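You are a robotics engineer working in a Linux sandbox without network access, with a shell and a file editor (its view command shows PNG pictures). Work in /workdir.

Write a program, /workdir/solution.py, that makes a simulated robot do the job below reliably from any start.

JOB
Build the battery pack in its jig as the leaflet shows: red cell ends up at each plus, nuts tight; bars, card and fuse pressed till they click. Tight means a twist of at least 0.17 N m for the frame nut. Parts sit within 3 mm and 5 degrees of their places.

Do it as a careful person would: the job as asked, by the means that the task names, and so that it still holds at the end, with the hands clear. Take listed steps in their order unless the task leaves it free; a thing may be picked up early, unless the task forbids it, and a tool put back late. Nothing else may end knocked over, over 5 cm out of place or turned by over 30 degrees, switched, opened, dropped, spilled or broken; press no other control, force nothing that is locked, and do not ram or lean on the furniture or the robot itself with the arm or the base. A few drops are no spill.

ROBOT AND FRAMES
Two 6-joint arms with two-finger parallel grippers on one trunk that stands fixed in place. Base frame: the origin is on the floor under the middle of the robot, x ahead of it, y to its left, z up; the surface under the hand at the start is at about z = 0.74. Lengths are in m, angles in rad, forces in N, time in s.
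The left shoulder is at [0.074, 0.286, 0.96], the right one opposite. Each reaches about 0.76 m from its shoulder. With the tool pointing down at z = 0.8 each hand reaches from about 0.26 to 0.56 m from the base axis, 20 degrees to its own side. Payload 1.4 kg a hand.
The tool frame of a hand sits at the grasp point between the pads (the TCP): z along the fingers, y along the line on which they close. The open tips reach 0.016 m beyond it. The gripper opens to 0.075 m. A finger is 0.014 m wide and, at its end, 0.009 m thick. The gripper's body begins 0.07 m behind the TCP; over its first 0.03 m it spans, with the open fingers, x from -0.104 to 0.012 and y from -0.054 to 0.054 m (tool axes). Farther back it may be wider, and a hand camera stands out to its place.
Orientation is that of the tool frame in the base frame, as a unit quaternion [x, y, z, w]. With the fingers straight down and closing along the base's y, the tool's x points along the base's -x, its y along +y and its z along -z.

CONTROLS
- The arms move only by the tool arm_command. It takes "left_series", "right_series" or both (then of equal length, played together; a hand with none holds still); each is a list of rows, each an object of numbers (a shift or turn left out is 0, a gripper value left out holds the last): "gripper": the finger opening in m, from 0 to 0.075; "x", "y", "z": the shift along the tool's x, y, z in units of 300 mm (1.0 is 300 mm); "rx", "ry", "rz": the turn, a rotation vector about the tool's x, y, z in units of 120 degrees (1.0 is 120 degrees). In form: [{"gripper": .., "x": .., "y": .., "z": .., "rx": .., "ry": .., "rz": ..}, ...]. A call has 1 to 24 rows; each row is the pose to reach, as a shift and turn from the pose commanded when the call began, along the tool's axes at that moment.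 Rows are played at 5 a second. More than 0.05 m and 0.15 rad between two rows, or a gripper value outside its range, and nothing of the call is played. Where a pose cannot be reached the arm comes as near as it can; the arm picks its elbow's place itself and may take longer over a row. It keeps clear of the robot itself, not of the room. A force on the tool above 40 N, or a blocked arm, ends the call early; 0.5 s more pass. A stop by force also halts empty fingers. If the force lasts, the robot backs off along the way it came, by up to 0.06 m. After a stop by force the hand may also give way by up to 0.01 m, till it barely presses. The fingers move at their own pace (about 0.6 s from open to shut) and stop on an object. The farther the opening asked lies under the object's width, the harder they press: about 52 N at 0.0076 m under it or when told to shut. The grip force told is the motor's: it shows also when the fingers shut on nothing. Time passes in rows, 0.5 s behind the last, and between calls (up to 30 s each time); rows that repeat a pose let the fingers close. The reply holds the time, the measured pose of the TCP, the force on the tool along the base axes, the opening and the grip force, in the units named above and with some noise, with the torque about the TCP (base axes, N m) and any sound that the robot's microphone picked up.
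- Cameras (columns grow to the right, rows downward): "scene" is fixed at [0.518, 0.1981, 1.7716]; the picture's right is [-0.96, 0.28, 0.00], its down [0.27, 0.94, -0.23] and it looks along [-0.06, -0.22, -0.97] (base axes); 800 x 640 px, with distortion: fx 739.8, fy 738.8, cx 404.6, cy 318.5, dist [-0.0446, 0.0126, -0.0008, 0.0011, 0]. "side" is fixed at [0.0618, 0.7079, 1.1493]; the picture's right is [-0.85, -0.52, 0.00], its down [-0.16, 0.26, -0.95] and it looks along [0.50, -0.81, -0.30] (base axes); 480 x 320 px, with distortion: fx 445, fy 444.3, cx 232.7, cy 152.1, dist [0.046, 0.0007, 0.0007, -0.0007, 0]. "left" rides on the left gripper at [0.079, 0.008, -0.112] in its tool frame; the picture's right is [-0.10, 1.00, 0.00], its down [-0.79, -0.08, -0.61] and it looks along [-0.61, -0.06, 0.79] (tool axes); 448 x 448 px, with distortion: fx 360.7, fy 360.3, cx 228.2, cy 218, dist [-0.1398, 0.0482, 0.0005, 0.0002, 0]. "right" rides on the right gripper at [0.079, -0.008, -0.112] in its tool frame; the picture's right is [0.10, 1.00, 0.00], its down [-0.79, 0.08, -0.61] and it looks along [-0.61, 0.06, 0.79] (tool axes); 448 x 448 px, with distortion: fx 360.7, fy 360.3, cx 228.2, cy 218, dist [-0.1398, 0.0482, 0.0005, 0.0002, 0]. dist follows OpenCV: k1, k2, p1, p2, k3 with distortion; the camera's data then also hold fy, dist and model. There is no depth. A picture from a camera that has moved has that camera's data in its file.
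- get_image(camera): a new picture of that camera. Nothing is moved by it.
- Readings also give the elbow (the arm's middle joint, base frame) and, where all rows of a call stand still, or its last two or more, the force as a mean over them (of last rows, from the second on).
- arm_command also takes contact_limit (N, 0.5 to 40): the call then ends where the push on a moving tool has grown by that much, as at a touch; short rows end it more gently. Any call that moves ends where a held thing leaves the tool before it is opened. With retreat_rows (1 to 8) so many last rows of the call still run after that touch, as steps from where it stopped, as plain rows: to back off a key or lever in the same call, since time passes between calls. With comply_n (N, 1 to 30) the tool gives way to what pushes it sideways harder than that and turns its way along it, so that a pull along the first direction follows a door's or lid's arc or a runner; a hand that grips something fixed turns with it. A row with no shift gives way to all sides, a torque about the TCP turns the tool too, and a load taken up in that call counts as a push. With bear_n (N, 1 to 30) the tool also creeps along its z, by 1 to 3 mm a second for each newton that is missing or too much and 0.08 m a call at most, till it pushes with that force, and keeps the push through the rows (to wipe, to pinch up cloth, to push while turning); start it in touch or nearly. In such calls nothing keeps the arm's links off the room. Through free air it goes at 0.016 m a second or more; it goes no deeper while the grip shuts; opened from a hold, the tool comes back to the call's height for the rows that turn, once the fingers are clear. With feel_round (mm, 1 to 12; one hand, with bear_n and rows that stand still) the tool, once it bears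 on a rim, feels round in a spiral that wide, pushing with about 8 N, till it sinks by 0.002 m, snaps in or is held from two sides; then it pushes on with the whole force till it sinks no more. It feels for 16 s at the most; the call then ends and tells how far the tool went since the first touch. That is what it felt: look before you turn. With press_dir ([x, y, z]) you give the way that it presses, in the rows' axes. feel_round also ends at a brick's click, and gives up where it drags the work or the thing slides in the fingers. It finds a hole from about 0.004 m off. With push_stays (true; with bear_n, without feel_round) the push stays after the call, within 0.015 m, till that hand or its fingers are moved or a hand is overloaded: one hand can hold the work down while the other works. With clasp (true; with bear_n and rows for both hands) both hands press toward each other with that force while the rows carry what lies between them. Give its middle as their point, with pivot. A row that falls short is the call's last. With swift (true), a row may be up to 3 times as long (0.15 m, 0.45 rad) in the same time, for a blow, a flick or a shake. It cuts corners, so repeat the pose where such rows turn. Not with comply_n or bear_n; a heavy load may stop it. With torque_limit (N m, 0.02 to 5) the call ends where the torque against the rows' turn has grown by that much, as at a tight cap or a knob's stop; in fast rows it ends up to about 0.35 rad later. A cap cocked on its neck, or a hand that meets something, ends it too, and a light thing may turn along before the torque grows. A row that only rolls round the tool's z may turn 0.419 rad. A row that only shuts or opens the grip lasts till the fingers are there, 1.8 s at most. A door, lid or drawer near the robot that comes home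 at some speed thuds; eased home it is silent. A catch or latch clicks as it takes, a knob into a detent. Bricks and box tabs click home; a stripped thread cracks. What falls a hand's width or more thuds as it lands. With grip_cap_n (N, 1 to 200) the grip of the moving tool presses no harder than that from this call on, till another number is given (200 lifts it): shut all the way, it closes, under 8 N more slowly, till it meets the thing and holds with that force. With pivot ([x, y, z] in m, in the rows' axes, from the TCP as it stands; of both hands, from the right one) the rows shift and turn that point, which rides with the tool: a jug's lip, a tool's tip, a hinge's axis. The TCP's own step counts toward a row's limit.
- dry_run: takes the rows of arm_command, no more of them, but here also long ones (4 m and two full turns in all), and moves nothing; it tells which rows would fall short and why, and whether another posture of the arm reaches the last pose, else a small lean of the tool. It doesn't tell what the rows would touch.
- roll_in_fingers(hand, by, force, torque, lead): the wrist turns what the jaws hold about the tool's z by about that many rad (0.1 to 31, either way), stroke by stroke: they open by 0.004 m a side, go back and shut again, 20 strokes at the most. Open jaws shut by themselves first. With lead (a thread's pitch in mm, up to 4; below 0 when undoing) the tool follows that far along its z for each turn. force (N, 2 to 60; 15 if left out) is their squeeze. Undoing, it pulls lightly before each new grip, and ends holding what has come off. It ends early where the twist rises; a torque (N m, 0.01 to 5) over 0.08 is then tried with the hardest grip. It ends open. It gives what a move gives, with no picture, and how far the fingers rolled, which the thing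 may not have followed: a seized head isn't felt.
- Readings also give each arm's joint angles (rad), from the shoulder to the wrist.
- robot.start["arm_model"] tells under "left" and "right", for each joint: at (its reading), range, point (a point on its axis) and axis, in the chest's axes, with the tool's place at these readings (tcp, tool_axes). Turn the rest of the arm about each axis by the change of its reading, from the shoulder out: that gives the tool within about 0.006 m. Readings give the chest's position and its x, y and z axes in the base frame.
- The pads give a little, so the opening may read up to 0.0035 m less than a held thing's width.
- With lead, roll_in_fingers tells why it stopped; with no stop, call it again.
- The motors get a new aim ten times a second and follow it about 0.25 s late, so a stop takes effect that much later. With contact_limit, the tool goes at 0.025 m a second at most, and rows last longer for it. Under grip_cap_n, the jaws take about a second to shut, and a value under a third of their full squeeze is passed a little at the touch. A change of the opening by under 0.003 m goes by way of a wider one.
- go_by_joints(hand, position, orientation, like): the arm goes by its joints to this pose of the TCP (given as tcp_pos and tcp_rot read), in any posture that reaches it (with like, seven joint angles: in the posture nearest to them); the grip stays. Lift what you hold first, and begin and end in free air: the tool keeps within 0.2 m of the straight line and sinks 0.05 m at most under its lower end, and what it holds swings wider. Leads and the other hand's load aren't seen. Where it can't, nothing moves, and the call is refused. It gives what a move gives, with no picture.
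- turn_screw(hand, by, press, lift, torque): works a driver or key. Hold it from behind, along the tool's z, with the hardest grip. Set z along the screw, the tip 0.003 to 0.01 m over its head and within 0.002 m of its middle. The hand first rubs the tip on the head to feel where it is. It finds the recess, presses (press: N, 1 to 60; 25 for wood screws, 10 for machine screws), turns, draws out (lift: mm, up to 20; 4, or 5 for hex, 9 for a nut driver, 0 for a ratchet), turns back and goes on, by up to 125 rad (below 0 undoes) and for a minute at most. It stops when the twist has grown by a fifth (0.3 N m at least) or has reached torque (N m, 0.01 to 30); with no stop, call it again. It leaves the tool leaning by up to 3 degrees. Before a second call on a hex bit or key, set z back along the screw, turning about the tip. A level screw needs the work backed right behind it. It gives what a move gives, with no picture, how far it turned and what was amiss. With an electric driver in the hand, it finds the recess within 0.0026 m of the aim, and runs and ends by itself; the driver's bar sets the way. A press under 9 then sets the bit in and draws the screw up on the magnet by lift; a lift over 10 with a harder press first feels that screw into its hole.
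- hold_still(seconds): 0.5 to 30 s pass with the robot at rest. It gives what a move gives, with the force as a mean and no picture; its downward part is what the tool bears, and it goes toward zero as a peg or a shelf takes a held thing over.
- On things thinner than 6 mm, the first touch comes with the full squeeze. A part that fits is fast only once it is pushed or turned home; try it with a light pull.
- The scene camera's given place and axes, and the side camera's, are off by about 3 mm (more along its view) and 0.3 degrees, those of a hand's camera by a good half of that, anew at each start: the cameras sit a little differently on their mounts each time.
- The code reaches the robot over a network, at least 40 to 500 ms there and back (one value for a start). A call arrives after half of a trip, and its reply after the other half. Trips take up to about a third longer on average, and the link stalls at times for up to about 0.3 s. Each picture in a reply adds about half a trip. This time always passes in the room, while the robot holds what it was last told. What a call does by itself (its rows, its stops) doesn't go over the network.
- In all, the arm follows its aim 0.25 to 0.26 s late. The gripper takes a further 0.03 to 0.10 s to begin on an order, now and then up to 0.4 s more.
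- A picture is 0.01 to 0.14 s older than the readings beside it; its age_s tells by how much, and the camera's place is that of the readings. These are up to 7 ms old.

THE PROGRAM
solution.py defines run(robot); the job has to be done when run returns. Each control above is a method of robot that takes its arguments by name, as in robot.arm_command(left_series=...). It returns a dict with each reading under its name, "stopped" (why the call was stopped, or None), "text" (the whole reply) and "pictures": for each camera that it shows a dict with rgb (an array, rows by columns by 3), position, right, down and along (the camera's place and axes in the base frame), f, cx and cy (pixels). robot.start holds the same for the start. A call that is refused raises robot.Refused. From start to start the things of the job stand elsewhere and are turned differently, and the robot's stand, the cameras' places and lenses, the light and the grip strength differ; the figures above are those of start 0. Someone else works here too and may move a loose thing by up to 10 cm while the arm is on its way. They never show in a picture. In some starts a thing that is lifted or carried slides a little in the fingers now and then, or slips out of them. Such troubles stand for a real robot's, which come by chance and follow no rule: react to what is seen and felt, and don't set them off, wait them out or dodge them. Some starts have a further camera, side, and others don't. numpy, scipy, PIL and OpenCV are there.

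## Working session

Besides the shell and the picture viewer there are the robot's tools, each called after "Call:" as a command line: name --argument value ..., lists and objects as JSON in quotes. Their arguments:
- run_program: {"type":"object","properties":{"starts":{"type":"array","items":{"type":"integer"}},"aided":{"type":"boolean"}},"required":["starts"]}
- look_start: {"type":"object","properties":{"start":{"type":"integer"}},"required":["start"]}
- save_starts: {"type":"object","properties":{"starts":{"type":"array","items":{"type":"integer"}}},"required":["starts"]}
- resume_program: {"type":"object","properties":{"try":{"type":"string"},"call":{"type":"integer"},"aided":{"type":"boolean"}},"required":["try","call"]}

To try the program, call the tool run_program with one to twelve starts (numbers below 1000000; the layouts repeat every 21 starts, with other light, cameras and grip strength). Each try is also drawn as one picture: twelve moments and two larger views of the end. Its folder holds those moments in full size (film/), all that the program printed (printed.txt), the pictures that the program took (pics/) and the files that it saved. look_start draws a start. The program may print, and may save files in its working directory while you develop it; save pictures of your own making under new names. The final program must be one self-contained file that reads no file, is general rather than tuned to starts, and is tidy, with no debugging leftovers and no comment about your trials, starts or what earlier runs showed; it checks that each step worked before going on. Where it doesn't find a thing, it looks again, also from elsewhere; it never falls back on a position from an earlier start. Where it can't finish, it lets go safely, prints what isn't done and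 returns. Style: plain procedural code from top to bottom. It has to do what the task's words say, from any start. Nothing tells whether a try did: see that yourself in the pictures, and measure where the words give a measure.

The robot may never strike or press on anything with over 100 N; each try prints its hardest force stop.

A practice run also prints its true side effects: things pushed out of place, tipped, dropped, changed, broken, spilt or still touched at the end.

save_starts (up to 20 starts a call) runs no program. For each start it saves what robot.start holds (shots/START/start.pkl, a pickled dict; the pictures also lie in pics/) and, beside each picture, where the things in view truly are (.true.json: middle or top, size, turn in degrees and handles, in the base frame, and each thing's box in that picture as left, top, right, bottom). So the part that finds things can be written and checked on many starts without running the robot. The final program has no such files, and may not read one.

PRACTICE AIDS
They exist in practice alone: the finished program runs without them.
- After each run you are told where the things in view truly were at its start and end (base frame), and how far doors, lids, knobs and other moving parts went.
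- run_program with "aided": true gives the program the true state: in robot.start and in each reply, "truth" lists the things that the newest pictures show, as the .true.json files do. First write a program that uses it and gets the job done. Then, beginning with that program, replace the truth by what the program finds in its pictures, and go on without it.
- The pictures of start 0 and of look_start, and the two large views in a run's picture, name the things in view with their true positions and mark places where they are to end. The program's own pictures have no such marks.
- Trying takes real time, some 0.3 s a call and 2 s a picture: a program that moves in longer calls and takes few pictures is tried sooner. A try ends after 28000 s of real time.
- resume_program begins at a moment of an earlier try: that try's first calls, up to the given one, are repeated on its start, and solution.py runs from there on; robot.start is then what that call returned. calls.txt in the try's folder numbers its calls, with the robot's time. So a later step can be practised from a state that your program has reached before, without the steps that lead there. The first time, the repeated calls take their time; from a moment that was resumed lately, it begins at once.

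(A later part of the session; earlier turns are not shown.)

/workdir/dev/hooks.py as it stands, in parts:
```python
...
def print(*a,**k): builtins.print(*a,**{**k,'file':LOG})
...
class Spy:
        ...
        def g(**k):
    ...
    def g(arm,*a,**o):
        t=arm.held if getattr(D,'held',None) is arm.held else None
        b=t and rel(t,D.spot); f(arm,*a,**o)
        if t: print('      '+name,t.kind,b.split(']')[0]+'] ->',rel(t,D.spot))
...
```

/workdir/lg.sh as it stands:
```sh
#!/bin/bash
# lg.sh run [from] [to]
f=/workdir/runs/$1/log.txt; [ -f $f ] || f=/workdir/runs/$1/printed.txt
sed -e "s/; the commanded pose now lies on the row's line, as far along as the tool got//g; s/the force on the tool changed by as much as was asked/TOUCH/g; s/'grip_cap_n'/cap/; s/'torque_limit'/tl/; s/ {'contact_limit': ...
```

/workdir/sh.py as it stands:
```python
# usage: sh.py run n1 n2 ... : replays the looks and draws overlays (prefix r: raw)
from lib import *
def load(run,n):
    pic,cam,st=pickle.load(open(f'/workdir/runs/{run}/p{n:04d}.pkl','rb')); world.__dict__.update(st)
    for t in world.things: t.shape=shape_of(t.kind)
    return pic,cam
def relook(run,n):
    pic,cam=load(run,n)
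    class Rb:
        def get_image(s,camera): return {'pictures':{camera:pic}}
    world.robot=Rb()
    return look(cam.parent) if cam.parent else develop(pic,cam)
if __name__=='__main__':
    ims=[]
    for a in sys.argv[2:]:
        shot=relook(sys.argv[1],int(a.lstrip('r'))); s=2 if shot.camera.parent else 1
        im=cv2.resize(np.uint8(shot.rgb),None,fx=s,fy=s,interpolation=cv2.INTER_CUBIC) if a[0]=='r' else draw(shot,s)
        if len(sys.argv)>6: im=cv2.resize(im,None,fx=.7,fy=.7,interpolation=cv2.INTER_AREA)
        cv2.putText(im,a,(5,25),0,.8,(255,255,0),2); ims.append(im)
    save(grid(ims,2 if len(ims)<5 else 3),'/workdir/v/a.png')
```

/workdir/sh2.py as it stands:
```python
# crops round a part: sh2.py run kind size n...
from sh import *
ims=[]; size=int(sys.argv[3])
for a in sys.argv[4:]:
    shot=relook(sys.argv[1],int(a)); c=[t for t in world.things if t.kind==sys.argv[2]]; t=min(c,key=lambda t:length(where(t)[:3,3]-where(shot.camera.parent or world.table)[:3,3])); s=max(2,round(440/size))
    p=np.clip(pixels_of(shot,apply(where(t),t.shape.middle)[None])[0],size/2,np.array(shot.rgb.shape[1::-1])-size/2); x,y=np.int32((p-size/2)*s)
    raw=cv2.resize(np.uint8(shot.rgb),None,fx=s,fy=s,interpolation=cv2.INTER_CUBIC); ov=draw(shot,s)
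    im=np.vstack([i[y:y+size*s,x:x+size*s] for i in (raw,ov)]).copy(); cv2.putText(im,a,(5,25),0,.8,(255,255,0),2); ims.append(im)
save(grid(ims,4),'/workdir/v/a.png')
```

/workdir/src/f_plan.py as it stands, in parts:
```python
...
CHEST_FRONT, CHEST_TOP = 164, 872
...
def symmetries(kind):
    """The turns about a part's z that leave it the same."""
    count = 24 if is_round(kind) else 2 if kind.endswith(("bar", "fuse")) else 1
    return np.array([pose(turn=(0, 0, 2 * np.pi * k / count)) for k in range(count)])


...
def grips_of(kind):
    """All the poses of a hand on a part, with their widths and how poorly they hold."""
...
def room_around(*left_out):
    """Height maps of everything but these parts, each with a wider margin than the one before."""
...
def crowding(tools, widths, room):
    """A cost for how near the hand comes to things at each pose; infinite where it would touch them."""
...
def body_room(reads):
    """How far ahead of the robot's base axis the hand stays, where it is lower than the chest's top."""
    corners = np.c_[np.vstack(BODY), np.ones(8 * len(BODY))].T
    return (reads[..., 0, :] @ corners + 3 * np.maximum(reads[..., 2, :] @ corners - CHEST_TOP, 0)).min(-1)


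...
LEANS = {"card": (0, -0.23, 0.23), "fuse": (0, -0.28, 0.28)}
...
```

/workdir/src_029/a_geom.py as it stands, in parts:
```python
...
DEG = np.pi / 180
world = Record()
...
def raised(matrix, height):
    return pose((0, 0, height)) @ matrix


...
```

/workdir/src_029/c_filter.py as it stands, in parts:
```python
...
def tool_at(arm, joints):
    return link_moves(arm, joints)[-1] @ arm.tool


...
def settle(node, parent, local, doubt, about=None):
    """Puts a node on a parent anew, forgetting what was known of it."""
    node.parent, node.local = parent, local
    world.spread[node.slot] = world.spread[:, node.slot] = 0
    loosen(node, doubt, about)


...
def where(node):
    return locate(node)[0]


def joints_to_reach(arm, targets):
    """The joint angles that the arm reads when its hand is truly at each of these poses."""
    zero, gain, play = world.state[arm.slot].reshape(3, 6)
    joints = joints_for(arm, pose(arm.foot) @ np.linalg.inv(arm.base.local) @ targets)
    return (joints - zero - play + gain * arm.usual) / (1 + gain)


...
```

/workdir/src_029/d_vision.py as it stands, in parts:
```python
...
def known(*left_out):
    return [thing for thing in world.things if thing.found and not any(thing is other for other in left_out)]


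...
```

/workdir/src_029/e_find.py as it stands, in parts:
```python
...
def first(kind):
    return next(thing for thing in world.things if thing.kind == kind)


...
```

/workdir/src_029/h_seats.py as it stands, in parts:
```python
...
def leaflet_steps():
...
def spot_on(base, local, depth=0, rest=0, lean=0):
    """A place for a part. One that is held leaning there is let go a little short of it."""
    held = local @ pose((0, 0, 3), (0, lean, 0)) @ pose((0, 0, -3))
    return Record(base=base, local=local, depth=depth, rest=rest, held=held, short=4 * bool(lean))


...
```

```bash
cd /workdir; cat > w1.py <<'E'
from lib import *
pit=lambda M:round(np.arctan2(-M[2,0],-M[2,2])/DEG)
yaw=lambda M:round(np.arctan2(M[0,1],M[1,1])/-DEG)
for k in map(int,sys.argv[1:]):
    world.__dict__.update(pickle.load(open(f'v/w{k}.pkl','rb'))); world.seats=leaflet_steps()
    for a in world.arms: a.failures=[]
    done=[]
    J=where(first('jig')); print('layout',k,J[:3,3],'yaw',np.arctan2(J[1,0],J[0,0])/DEG,'cell rack',where(first('cell rack'))[:2,3],'card rack',where(first('card rack'))[:2,3], 'limits',world.arms[0].limits/DEG)
    for s in world.seats:
        t=[t for t in known(*done) if t.kind==s.kind][0]
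        if s.kind in LEANS:
            room=room_around(t); g=grips_of(t.kind); w=g.widths.max()
            for lean in (0,LEANS[s.kind][1],LEANS[s.kind][2]):
                sp=spot_on(first(s.base),s.local,s.depth,s.rest,lean); P=raised(where(sp.base)@sp.held,sp.short)
                tools=((P@symmetries(t.kind))[:,None]@g.tools).reshape(-1,4,4); ws=np.resize(g.widths,len(tools))
                tools=tools[ws==w]; tools=tools[tools[:,2,2]<0.1]
                cr=crowding(tools,np.full(len(tools),w),room)
                for a in world.arms:
                    j=joints_to_reach(a,tools); slack=np.minimum(j-a.limits[0],a.limits[1]-j); br=body_room(tool_at(a,j))-CHEST_FRONT
                    rows={}
                    for i in np.flatnonzero(np.isfinite(cr)):
                        key=(abs(yaw(tools[i]))>90,pit(tools[i])); v=(min(slack[i].min()/DEG,br[i]),f"p{key[1]} j{slack[i].min(0)/DEG:.0f}({slack[i].argmin()+1}) b{br[i]:.0f} c{cr[i]:.0f}")
                        rows[key]=max(rows.get(key,v),v)
                    for back in (False,True): print(' ',s.kind,lean,a.name,'back' if back else 'fwd ',' | '.join(rows[k][1] for k in sorted(rows) if k[0]==back and rows[k][0]>-25))
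        done.append(t); settle(t,first(s.base),s.local,np.zeros(6))
E
OMP_NUM_THREADS=1 python w1.py 8 14
```

```text
layout 8 [ 320.2  -134.21  739.1 ] yaw 0.47459198102110706 cell rack [ 476.29 -264.01] card rack [ 476.53 -417.5 ] limits [[-148.  -88.    2.  -88.    2. -118.]
 [ 173.  118.  175.   88.  178.  118.]]
  card 0 left fwd  
  card 0 left back p-40 j14(6) b-14 c1 | p-35 j14(6) b-12 c1 | p-30 j13(6) b-8 c1 | p-25 j12(6) b-1 c4 | p-20 j11(6) b5 c4 | p-15 j10(6) b11 c4 | p-10 j10(6) b11 c0 | p-5 j9(6) b16 c1 | p0 j7(6) b23 c1 | p5 j5(6) b30 c1 | p10 j4(6) b51 c4 | p15 j-1(4) b111 c4
  card 0 right fwd  p65 j2(3) b-23 c4
  card 0 right back p-40 j-13(6) b-14 c0 | p-35 j-14(6) b-12 c0 | p-30 j-14(6) b-12 c0 | p-25 j-16(6) b-8 c0 | p-20 j-17(6) b-3 c0 | p-15 j-19(6) b4 c0 | p-10 j-21(6) b11 c0 | p-5 j-24(6) b22 c1
  card -0.23 left fwd  
  card -0.23 left back p-43 j15(6) b-17 c0 | p-38 j14(6) b-14 c1 | p-33 j14(6) b-12 c1 | p-28 j13(6) b-8 c0 | p-23 j12(6) b-3 c0 | p-18 j11(6) b3 c0 | p-13 j11(6) b11 c0 | p-8 j10(6) b11 c0 | p-3 j9(6) b13 c0 | p2 j7(6) b27 c0 | p7 j5(6) b60 c0 | p12 j3(6) b90 c1 | p17 j-3(4) b109 c4
  card -0.23 right fwd  
  card -0.23 right back p-43 j-13(6) b-13 c0 | p-38 j-13(6) b-13 c0 | p-33 j-13(6) b-14 c0 | p-28 j-14(6) b-14 c0 | p-23 j-15(6) b-13 c0 | p-18 j-17(6) b-7 c0 | p-13 j-19(6) b6 c0 | p-8 j-21(6) b12 c0 | p-3 j-23(6) b18 c0
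  card 0.23 left fwd  
  card 0.23 left back p-42 j14(6) b-13 c4 | p-37 j14(6) b-11 c4 | p-32 j13(6) b-8 c4 | p-27 j13(6) b-4 c4 | p-22 j11(6) b3 c4 | p-17 j10(6) b9 c4 | p-12 j10(6) b14 c0 | p-7 j9(6) b19 c0 | p-2 j7(6) b25 c1 | p3 j6(6) b32 c4
  card 0.23 right fwd  p67 j2(3) b-23 c4
  card 0.23 right back p-42 j-13(6) b-12 c0 | p-37 j-14(6) b-11 c0 | p-32 j-15(6) b-9 c0 | p-27 j-16(6) b-5 c0 | p-22 j-18(6) b0 c0 | p-17 j-20(6) b6 c0 | p-12 j-22(6) b13 c0 | p-7 j-24(6) b25 c0
  fuse 0 left fwd  
  fuse 0 left back p-40 j11(6) b-11 c4 | p-35 j10(6) b-9 c4 | p-30 j10(6) b-6 c4 | p-25 j9(6) b-1 c4 | p-20 j8(6) b4 c4 | p-15 j7(6) b9 c1 | p-10 j6(6) b11 c0 | p-5 j5(6) b16 c1 | p0 j3(6) b21 c1 | p5 j1(6) b30 c1 | p10 j-1(6) b48 c4
  fuse 0 right fwd  
  fuse 0 right back p-40 j-2(6) b-7 c4 | p-35 j-2(6) b-5 c4 | p-30 j-3(6) b-1 c4 | p-25 j-3(6) b-2 c0 | p-20 j-4(6) b-2 c0 | p-15 j-5(6) b2 c0 | p-10 j-7(6) b9 c0 | p-5 j-9(6) b20 c1 | p0 j-11(6) b25 c1 | p5 j-14(6) b33 c1 | p10 j-16(6) b50 c4
  fuse -0.28 left fwd  
  fuse -0.28 left back p-41 j12(6) b-15 c1 | p-36 j11(6) b-13 c1 | p-31 j10(6) b-10 c0 | p-26 j9(6) b-5 c0 | p-21 j8(6) b-0 c0 | p-16 j7(6) b8 c1 | p-11 j7(6) b8 c0 | p-6 j6(6) b9 c0 | p-1 j4(6) b15 c0 | p4 j2(6) b22 c0 | p9 j-0(6) b50 c1 | p14 j-2(6) b81 c1 | p19 j-5(6) b109 c4
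  fuse -0.28 right fwd  
  fuse -0.28 right back p-41 j-1(6) b-10 c1 | p-36 j-1(6) b-8 c1 | p-31 j-2(6) b-5 c0 | p-26 j-3(6) b-2 c0 | p-21 j-4(6) b-3 c0 | p-16 j-4(6) b-3 c0 | p-11 j-6(6) b5 c0 | p-6 j-8(6) b13 c0 | p-1 j-10(6) b19 c0 | p4 j-13(6) b26 c0 | p9 j-15(6) b52 c1 | p14 j-18(6) b83 c1 | p19 j-20(6) b112 c4
  fuse 0.28 left fwd  
  fuse 0.28 left back p-39 j11(6) b-11 c4 | p-34 j10(6) b-8 c4 | p-29 j9(6) b-5 c4 | p-24 j8(6) b1 c4 | p-19 j7(6) b7 c4 | p-14 j7(6) b7 c0 | p-9 j5(6) b18 c0 | p-4 j4(6) b23 c1 | p1 j2(6) b30 c1
  fuse 0.28 right fwd  
  fuse 0.28 right back p-39 j-2(6) b-6 c4 | p-34 j-2(6) b-4 c4 | p-29 j-3(6) b-2 c1 | p-24 j-3(6) b-3 c0 | p-19 j-5(6) b2 c0 | p-14 j-7(6) b9 c0 | p-9 j-9(6) b21 c0 | p-4 j-11(6) b27 c1 | p1 j-13(6) b33 c1
layout 14 [ 320.59 -120.09  736.73] yaw 0.7489876631729161 cell rack [ 477.24 -248.61] card rack [ 479.01 -401.53] limits [[-148.  -88.    2.  -88.    2. -118.]
 [ 173.  118.  175.   88.  178.  118.]]
  card 0 left fwd  
  card 0 left back p-40 j8(6) b-13 c1 | p-35 j7(6) b-11 c1 | p-30 j7(6) b-8 c1 | p-25 j6(6) b-4 c1 | p-20 j5(6) b5 c4 | p-15 j4(6) b5 c0 | p-10 j4(6) b5 c0 | p-5 j2(6) b16 c1 | p0 j1(6) b22 c1 | p5 j-1(6) b29 c1 | p10 j-3(6) b56 c4 | p15 j-5(4) b93 c4
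  card 0 right fwd  
  card 0 right back p-40 j-13(6) b-11 c1 | p-35 j-13(6) b-11 c0 | p-30 j-13(6) b-12 c0 | p-25 j-15(6) b-8 c0 | p-20 j-17(6) b-3 c0 | p-15 j-18(6) b4 c0 | p-10 j-20(6) b11 c0 | p-5 j-23(6) b22 c1 | p0 j-25(6) b28 c1
  card -0.23 left fwd  
  card -0.23 left back p-43 j8(6) b-16 c0 | p-38 j8(6) b-13 c1 | p-33 j7(6) b-11 c1 | p-28 j7(6) b-7 c1 | p-23 j6(6) b-3 c1 | p-18 j5(6) b3 c1 | p-13 j5(6) b8 c0 | p-8 j4(6) b7 c0 | p-3 j3(6) b12 c0 | p2 j1(6) b18 c0 | p7 j-1(6) b47 c0 | p12 j-3(6) b78 c1 | p17 j-6(4) b91 c4 | p22 j-9(4) b120 c4
  card -0.23 right fwd  
  card -0.23 right back p-43 j-12(6) b-12 c0 | p-38 j-13(6) b-11 c0 | p-33 j-13(6) b-12 c0 | p-28 j-13(6) b-13 c0 | p-23 j-14(6) b-13 c0 | p-18 j-16(6) b-7 c0 | p-13 j-18(6) b7 c0 | p-8 j-20(6) b12 c0 | p-3 j-22(6) b18 c0 | p2 j-24(6) b26 c0
  card 0.23 left fwd  
  card 0.23 left back p-42 j8(6) b-12 c4 | p-37 j7(6) b-10 c4 | p-32 j7(6) b-7 c4 | p-27 j6(6) b-3 c4 | p-22 j5(6) b1 c4 | p-17 j4(6) b6 c1 | p-12 j4(6) b7 c0 | p-7 j2(6) b19 c1 | p-2 j1(6) b25 c1 | p3 j-1(6) b32 c4
  card 0.23 right fwd  p67 j1(3) b-24 c4
  card 0.23 right back p-42 j-12(6) b-11 c0 | p-37 j-13(6) b-11 c0 | p-32 j-14(6) b-8 c0 | p-27 j-15(6) b-5 c0 | p-22 j-17(6) b0 c0 | p-17 j-19(6) b6 c0 | p-12 j-21(6) b13 c0 | p-7 j-23(6) b25 c1 | p-2 j-25(6) b30 c1
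  fuse 0 left fwd  
  fuse 0 left back p-40 j5(6) b-12 c4 | p-35 j4(6) b-10 c4 | p-30 j3(6) b-7 c4 | p-25 j2(6) b-3 c4 | p-20 j1(6) b2 c4 | p-15 j1(6) b3 c0 | p-10 j0(6) b5 c0 | p-5 j-2(6) b16 c1 | p0 j-3(6) b21 c1 | p5 j-5(6) b29 c1 | p10 j-7(6) b53 c4
  fuse 0 right fwd  
  fuse 0 right back p-40 j-0(6) b-8 c4 | p-35 j-1(6) b-6 c4 | p-30 j-2(6) b-3 c4 | p-25 j-3(6) b-1 c0 | p-20 j-3(6) b-1 c0 | p-15 j-4(6) b3 c0 | p-10 j-6(6) b10 c0 | p-5 j-9(6) b21 c1 | p0 j-10(6) b25 c1 | p5 j-13(6) b34 c1 | p10 j-15(6) b60 c4
  fuse -0.28 left fwd  
  fuse -0.28 left back p-41 j5(6) b-13 c4 | p-36 j4(6) b-11 c1 | p-31 j4(6) b-8 c1 | p-26 j3(6) b-5 c1 | p-21 j2(6) b0 c1 | p-16 j1(6) b2 c0 | p-11 j1(6) b1 c0 | p-6 j-0(6) b9 c0 | p-1 j-2(6) b15 c0 | p4 j-4(6) b22 c0 | p9 j-6(6) b44 c1 | p14 j-8(6) b74 c1 | p19 j-11(6) b104 c4
  fuse -0.28 right fwd  
  fuse -0.28 right back p-41 j0(6) b-9 c4 | p-36 j-1(6) b-7 c1 | p-31 j-2(6) b-4 c1 | p-26 j-3(6) b-1 c1 | p-21 j-3(6) b-2 c0 | p-16 j-3(6) b-2 c0 | p-11 j-5(6) b4 c0 | p-6 j-7(6) b14 c0 | p-1 j-9(6) b20 c0 | p4 j-12(6) b27 c0 | p9 j-14(6) b50 c1 | p14 j-17(6) b80 c1 | p19 j-19(6) b108 c4
  fuse 0.28 left fwd  
  fuse 0.28 left back p-39 j4(6) b-11 c4 | p-34 j4(6) b-9 c4 | p-29 j3(6) b-6 c4 | p-24 j2(6) b-1 c4 | p-19 j1(6) b2 c1 | p-14 j1(6) b5 c0 | p-9 j-1(6) b18 c1 | p-4 j-3(6) b23 c1 | p1 j-4(6) b29 c4
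  fuse 0.28 right fwd  
  fuse 0.28 right back p-39 j-0(6) b-7 c4 | p-34 j-1(6) b-5 c4 | p-29 j-2(6) b-1 c4 | p-24 j-3(6) b-2 c0 | p-19 j-4(6) b3 c0 | p-14 j-6(6) b10 c0 | p-9 j-8(6) b22 c1 | p-4 j-10(6) b28 c1 | p1 j-12(6) b34 c4
```

```bash
cd /workdir; W=210 ./lg.sh 029_start140 783 830
```

```text
  783 t1329 r n2 d[4.1 -2.6 -1.5] got[5.6 -2.8 0.9] F[-1.8 1.0 0.1] gap2.9  
  784 t1330 r n2 d[-1.4 0.5 -2.5] got[-0.9 0.8 -2.0] F[-0.8 -0.2 0.9] gap2.9  
  785 look r hand [-1.2 -0.3 -0.3 0.2 0.1 0.1] card 0.68/0.55[0.0 0 -0.1 0.1 0 0]
  786 t1332 r n2 d[-0.3 0.6 -3.0] got[0.4 1.3 -4.2] F[-1.3 0.4 0.3] gap2.9  
  787 t1333 r n2 d[-0.7 -0.4 1.1] got[-0.6 -0.6 0.3] F[1.6 -0.4 -1.4] gap2.9  
  788 t1334 r n2 d[-0.2 -0.1 0.8] got[-1.2 0.6 -0.2] F[1.4 0.5 -1.7] gap2.9  
  789 t1335 r n2 d[0.9 -0.6 0.9] got[0.6 -1.0 0.8] F[0.2 0.7 -1.0] gap2.9  
  790 t1338 r n13 d[0.1 0 -15.8] got[-0.3 0.9 -5.3] F[-1.8 0.5 0.5] gap2.9 TOUCH TOUCH
  791 t1339 r n9 d[0.0 0 -10.5] got[0.3 0.7 -0.8] F[-1.5 1.6 2.3] gap2.9 {'contact_limit': 7} TOUCH TOUCH
  792 t1341 r n8 d[0.0 0 -9.7] got[0.1 0.3 0] F[0.2 -0.6 1.1] gap2.9 TOUCH TOUCH
      lower card [0.9 -1.6 19.1] -> [1.3 0.9 13.1][0.6 -13.6 0.4]
  793 look r hand [-0.2 -0.3 0.4 0.2 0.1 -0.1] card 0.73/0.61[0.0 0.1 0 0.1 0 0]
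      in? False card out 13.2 [0.8 0.9 12.6][0.7 -13.4 0.5]
  794 t1342 r n2 d[0 0 12.5] got[-0.2 1.6 11.2] F[0.7 1.0 -1.0] gap2.9  
    AIM [-2.0 -1.2] 16.6
  795 look r hand [-1.1 -0.8 0.4 0.3 0.1 0.1] card 0.69/0.59[0.0 0.1 -0.1 0.1 0 0]
  796 t1344 r n2 d[-1.1 -2.1 -1.4] got[-0.9 -1.2 -0.7] F[1.8 -1.3 0.1] gap2.9  
  797 look r hand [0.5 -0.1 0.1 0.2 0.1 -0.1] card 0.68/0.57[0.0 0.1 0 0.1 0 0]
  798 t1346 r n2 d[0.2 -1.5 -3.1] got[0.8 -1.0 -1.9] F[1.0 0.5 0.8] gap2.9  
  799 t1347 r n2 d[-1.0 -0.2 -1.4] got[-0.4 -0.9 -0.8] F[-0.1 1.0 1.0] gap2.9  
  800 t1348 r n2 d[-0.6 0.7 -0.6] got[-0.9 0.1 -1.8] F[0.5 0.2 0.3] gap2.9  
  801 t1349 r n2 d[0.4 0.6 1.3] got[0.2 1.3 0.4] F[-0.3 0.6 -0.4] gap2.9  
  802 t1350 r n2 d[0.2 -0.7 0.8] got[0.7 -1.0 1.0] F[2.2 -1.3 -1.0] gap2.9  
  803 t1352 r n13 d[0.1 0 -16.2] got[0.0 -0.6 -1.8] F[-1.1 -0.2 1.2] gap2.9 TOUCH TOUCH
  804 t1354 r n12 d[0.1 0 -14.4] got[0.6 0.3 -0.8] F[1.4 -0.7 -0.6] gap2.9 {'contact_limit': 7} TOUCH TOUCH
  805 t1356 r n11 d[0.1 0 -13.7] got[0.3 -1.0 -0.9] F[2.2 -1.1 2.4] gap2.9 {'contact_limit': 7} TOUCH TOUCH
  806 t1357 r n10 d[0.1 0 -12.8] got[0.7 0.1 0.7] F[-2.5 1.7 1.4] gap2.9 TOUCH TOUCH
      lower card [-0.8 -1.8 19.4] -> [1.0 -2.8 16.8][0.1 -13.5 -0.5]
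  807 look r hand [-1.8 -0.7 -0.5 0.2 0 0.1] card 0.71/0.55[0.0 0.1 0 0.1 0 0]
      in? False card out 17.1 [0.1 -4.7 16.9][0.0 -13.3 -0.5]
  808 t1359 r n2 d[0 0 8.6] got[-1.0 1.9 6.5] F[-0.6 0.4 -2.2] gap2.9  
    AIM [0.6 1.2] 16.6
  809 look r hand [-1.0 -1.0 0.3 0.4 0.1 0] card 0.72/0.57[0.0 0.1 0 0.1 0 0]
  810 t1361 r n2 d[3.3 4.8 -1.0] got[3.0 5.0 0.7] F[0.8 -0.7 0.3] gap2.9  
  811 look r hand [-1.6 -0.4 0 0.3 -0.1 0.1] card 0.73/0.53[0.0 0.1 0 0.1 0 0]
  812 t1363 r n2 d[0.5 1.5 -4.0] got[-0.2 1.3 -3.8] F[0.8 -0.3 0.7] gap2.9  
  813 t1364 r n2 d[0.6 0.3 -0.3] got[0.7 -0.1 -0.7] F[0.4 -0.5 0.1] gap2.9  
  814 t1366 r n12 d[0.1 0 -15.6] got[0.5 -0.3 -1.7] F[0.3 0 0.9] gap2.9 TOUCH TOUCH
  815 t1367 r n11 d[0.1 0 -13.9] got[0.3 2.1 -0.2] F[0.9 -1.1 2.1] gap2.9 {'contact_limit': 7} TOUCH TOUCH
      lower card [1.3 0.8 18.8] -> [2.4 2.9 17.0][0.0 -13.4 0.3]
  816 look r hand [-1.0 -0.3 -0.1 0.3 0.1 0] card 0.72/0.60[0.0 0 0 0 0 0]
      in? False card out 17.1 [1.9 2.0 16.9][0.1 -13.2 0.3]
  817 t1369 r n2 d[0 0 8.5] got[0.8 1.6 6.8] F[-0.4 -0.1 -1.7] gap2.9  
    AIM [-4.7 0] 16.6
  818 look r hand [-0.5 -0.8 0.3 0.2 0.1 0.1] card 0.74/0.58[0.0 0 0 0.1 0 0]
  819 t1371 r n2 d[-6.1 -3.1 -1.6] got[-6.4 -2.1 -0.6] F[3.2 -0.9 -1.0] gap2.9  
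  820 look r hand [1.0 0 0.4 0.2 0.2 -0.2] card 0.69/0.60[0.0 0 0 0 0 0]
  821 t1372 r n2 d[0.3 -2.3 -3.4] got[1.1 -1.9 -1.1] F[-1.0 0.9 0.4] gap2.9  
  822 t1373 r n2 d[-0.8 -0.3 -2.3] got[0.0 -0.3 -2.6] F[-0.9 0.9 0.4] gap2.9  
  823 t1374 r n2 d[-0.9 0.1 0.3] got[-0.7 -0.7 -0.1] F[0.5 0.8 -0.9] gap2.9  
  824 t1376 r n2 d[-0.2 0.8 0.3] got[0.0 0 0] F[0.6 1.8 -1.1] gap2.9  
  825 t1377 r n2 d[-0.2 0.8 0.3] got[-0.1 0 0.3] F[0.7 -1.0 -0.6] gap2.9  
  826 t1378 r n13 d[0.1 0 -15.8] got[-0.7 1.2 -2.5] F[-0.5 -0.1 0.5] gap2.9 TOUCH TOUCH
  827 t1380 r n11 d[0.1 0 -13.4] got[0.1 0.8 -0.1] F[1.0 -1.1 0.4] gap2.9 {'contact_limit': 7} TOUCH TOUCH
      lower card [-4.0 -0.8 19.2] -> [-4.3 1.6 16.8][0.7 -13.5 -0.2]
  828 look r hand [-2.2 -0.4 -0.5 0.2 -0.1 0.2] card 0.63/0.62[0.0 -0.1 0 0 0 0]
      in? False card out 17.4 [-4.9 -0.7 16.8][0.7 -13.2 -0.4]
  829 t1382 r n2 d[0 0 8.3] got[-0.4 0.4 6.1] F[0.1 -0.4 -1.7] gap2.9  
    AIM [3.3 0] 16.6
  830 look r hand [-0.5 -0.6 0.2 0.3 0.2 -0.1] card 0.73/0.62[0 -0.1 0.1 -0.1 0 0]
```

```bash
cd /workdir; ls runs | sed 's/_.*//' | uniq -c | tr '\n' ' '; echo; for r in runs/01[4-9]* runs/02[0-5]*; do b=$(basename $r); W=230 ./lg.sh $b | grep -B1 -A3 "gap[2-7]\.[0-9] .*feel_round" | head -12 | sed "s/^/$b /" ; done 2>/dev/null | head -90
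```

```text
      1 001       1 003       1 004       1 005       1 006       3 007      12 008       8 009       3 010       1 011       3 012       3 013       3 014       2 015       6 016       1 017       4 018       4 019       6 020       2 021       6 022       3 023      10 024       1 025       1 026       1 027      12 028      12 029 
```

```bash
cd /workdir; grep -l "feel_round" runs/*/log.txt runs/*/printed.txt 2>/dev/null | wc -l; grep -H "feel_round" runs/*/log.txt runs/*/printed.txt 2>/dev/null | grep -v "'bear_n': 20" | sed 's/runs.//; s/.log.txt//; s/.printed.txt//' | awk '{g=""; for(i=1;i<=NF;i++) if ($i ~ /^gap/) g=$i; print $1, g}' | awk '{split($2,a,"gap"); v=int(a[2]+0.5); c[v]++; r[v]=r[v]" "$1} END {for (k in c) print k, c[k], substr(r[k],1,200)}' | sort -n; grep -n "PECKS\|def feel_way" -A3 src_01[469]/j_skills.py src_02[12]/j_skills.py | head -80
```

```text
48
14 2  029_start126: 014_start9:
15 18  024_start106: 024_start109: 024_start113: 024_start113: 024_start113: 024_start113: 024_start113: 024_start114: 024_start120: 024_start120: 029_start131: 029_start135: 029_start135: 029_start135: 029
16 3  014_start10: 014_start9: 014_start9:
17 42  022_start63: 022_start63: 022_start63: 022_start63: 022_start66: 022_start66: 022_start66: 022_start66: 022_start66: 022_start66: 022_start66: 022_start66: 022_start66: 022_start67: 022_start67: 022_
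21 35  022_start63: 022_start63: 022_start63: 022_start63: 022_start63: 022_start63: 022_start63: 022_start63: 022_start63: 022_start63: 022_start63: 022_start63: 022_start63: 022_start63: 022_start63: 022_
22 19  022_start63: 022_start63: 022_start63: 022_start63: 022_start63: 022_start63: 022_start63: 022_start63: 022_start63: 022_start63: 022_start63: 022_start63: 022_start63: 022_start63: 022_start67: 022_
23 20  022_start63: 022_start63: 022_start63: 022_start63: 022_start63: 022_start63: 022_start63: 022_start63: 022_start63: 022_start63: 022_start63: 022_start63: 022_start63: 022_start63: 022_start63: 022_
28 2  014_start9: 016_start30:
29 3  022_start63: 022_start80: 014_start9:
39 6  022_start70: 022_start70: 022_start70: 022_start71: 022_start71: 022_start71:
55 3  019_start23: 019_start26: 019_start26:
56 19  018_start28: 020_start42: 020_start44: 020_start45: 020_start45: 020_start47: 020_start47: 020_start47: 020_start49: 020_start49: 021_start50: 021_start56: 021_start56: 016_start24: 016_start24: 016_
58 1  014_start9:
59 36  016_start21: 016_start21: 016_start21: 016_start22: 016_start22: 016_start22: 016_start22: 016_start23: 016_start23: 016_start23: 016_start23: 016_start23: 016_start23: 016_start23: 016_start23: 016_
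src_022/j_skills.py:10:PECKS = {"holder": 1.5 * AIMS[:, ::-1], "card": AIMS - (0.7, 0), "fuse": AIMS - (0.7, 0)}
src_022/j_skills.py-11-ROCKING = np.outer([0] * 8 + [3, 6, 6, 3, 0, -3, -6, -6, -3, 0, 0], (1, 0, 0))
src_022/j_skills.py-12-
src_022/j_skills.py-13-
--
src_022/j_skills.py:87:    for aim in PECKS.get(thing.kind, AIMS[:5]):
src_022/j_skills.py-88-        line_up(arm, spot, aim)
src_022/j_skills.py-89-        lower(arm, spot.depth + 3)
src_022/j_skills.py-90-        if standing_out(thing, spot) > 1.5:
--
src_022/j_skills.py:92:        if standing_out(thing, spot) > spot.rest and thing.kind not in PECKS:
src_022/j_skills.py-93-            bear_down(arm, 8, feel_round=4)
src_022/j_skills.py-94-        look(arm)
src_022/j_skills.py-95-        if is_in(thing, spot, spot.rest):
```

```bash
cd /workdir; grep -n "PICK w6" runs/029_start140/log.txt | cut -c1-60; sed -n 783,815p runs/029_start140/log.txt | cut -c1-200 | grep -v "^  [0-9]* t"; sed -n 1035,1060p runs/029_start140/log.txt | cut -c1-200 | grep -v "^  [0-9]* t"
```

```text
783:PICK w6 to holder lean -0.23 card right at[459.8 -396.0 
1035:PICK w6 to holder lean -0.23 card right at[459.2 -396.0
1628:PICK w60 to node lean 0.00 card right at[506.2 -398.3 7
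1650:PICK w60 to card rack lean 0.23 card right at[369.2 -34
PICK w6 to holder lean -0.23 card right at[459.8 -396.0 739.8] cost 10.8 legs 1 pitch 1/0 pad[0.0 0.0 37.0]
  667 look r hand [0.2 0.8 -0.1 0.1 -0.2 0.1] card 0.72/0.71[-0.8 0.1 0.0 -0.1 0.4 -0.8]
  669 look r hand [-0.8 0.9 -0.5 0.2 -0.3 -0.0] 
    AIM [-0.7 0.0] 13.7
      SLID card 6.0
  677 look r hand [-1.5 1.2 -1.3 0.2 -0.3 -0.2] holder 0.70/0.81[0.4 -0.0 -0.1 0.1 -0.1 -0.0] card 0.68/0.88[-2.6 2.2 4.5 3.9 2.2 0.2]
  682 look r hand [0.4 -0.4 -0.9 0.5 -0.1 -0.0] card 0.73/0.88[-0.1 0.6 3.5 2.6 0.1 0.2]
TROUBLE the right hand is held up
CLEAR HANDS
PUT card [459.6 -396.0 739.6]
    AIM [-0.7 0.0] 13.6
  688 look r hand [-0.6 -1.3 0.4 0.4 0.3 0.1] card 0.66/0.62[-0.3 -2.2 -1.5 -3.2 0.4 0.6]
PICK w6 to holder lean -0.23 card right at[459.2 -396.0 740.0] cost 13.7 legs 1 pitch 5/5 pad[0.0 0.0 34.0]
  867 look r hand [-0.4 -0.2 -0.5 0.4 -0.2 -0.1] card 0.79/0.76[0.1 -0.4 0.4 -0.6 0.2 0.1]
  869 look r hand [-0.8 0.6 -0.3 0.2 -0.3 -0.0] 
    AIM [-0.7 0.0] 13.7
  877 look r hand [-0.9 0.9 -0.8 0.1 -0.3 -0.1] card 0.56/0.86[2.8 -0.2 -0.1 -0.4 -3.7 -0.4]
  880 look r hand [-0.9 1.0 -0.6 0.0 -0.3 -0.1] card 0.63/0.81[0.1 -0.1 -0.0 -0.2 -0.1 -0.2]
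      lower card [0.5 -0.1 15.9] -> [0.2 -0.3 15.4][-0.5 -13.2 -0.4]
  885 look r hand [0.2 0.4 -0.6 0.2 -0.3 0.3] card 0.60/0.80[0.0 -0.0 -0.0 -0.0 -0.1 -0.1]
      in? False card out 16.4 [-0.0 -0.5 16.0][-0.2 -13.5 -0.7]
    AIM [-2.0 0.0] 15.4
```

```bash
cd /workdir; OMP_NUM_THREADS=1 python sh2.py 029_start140 card 220 677 793 877 885
```

```text
(no output)
```

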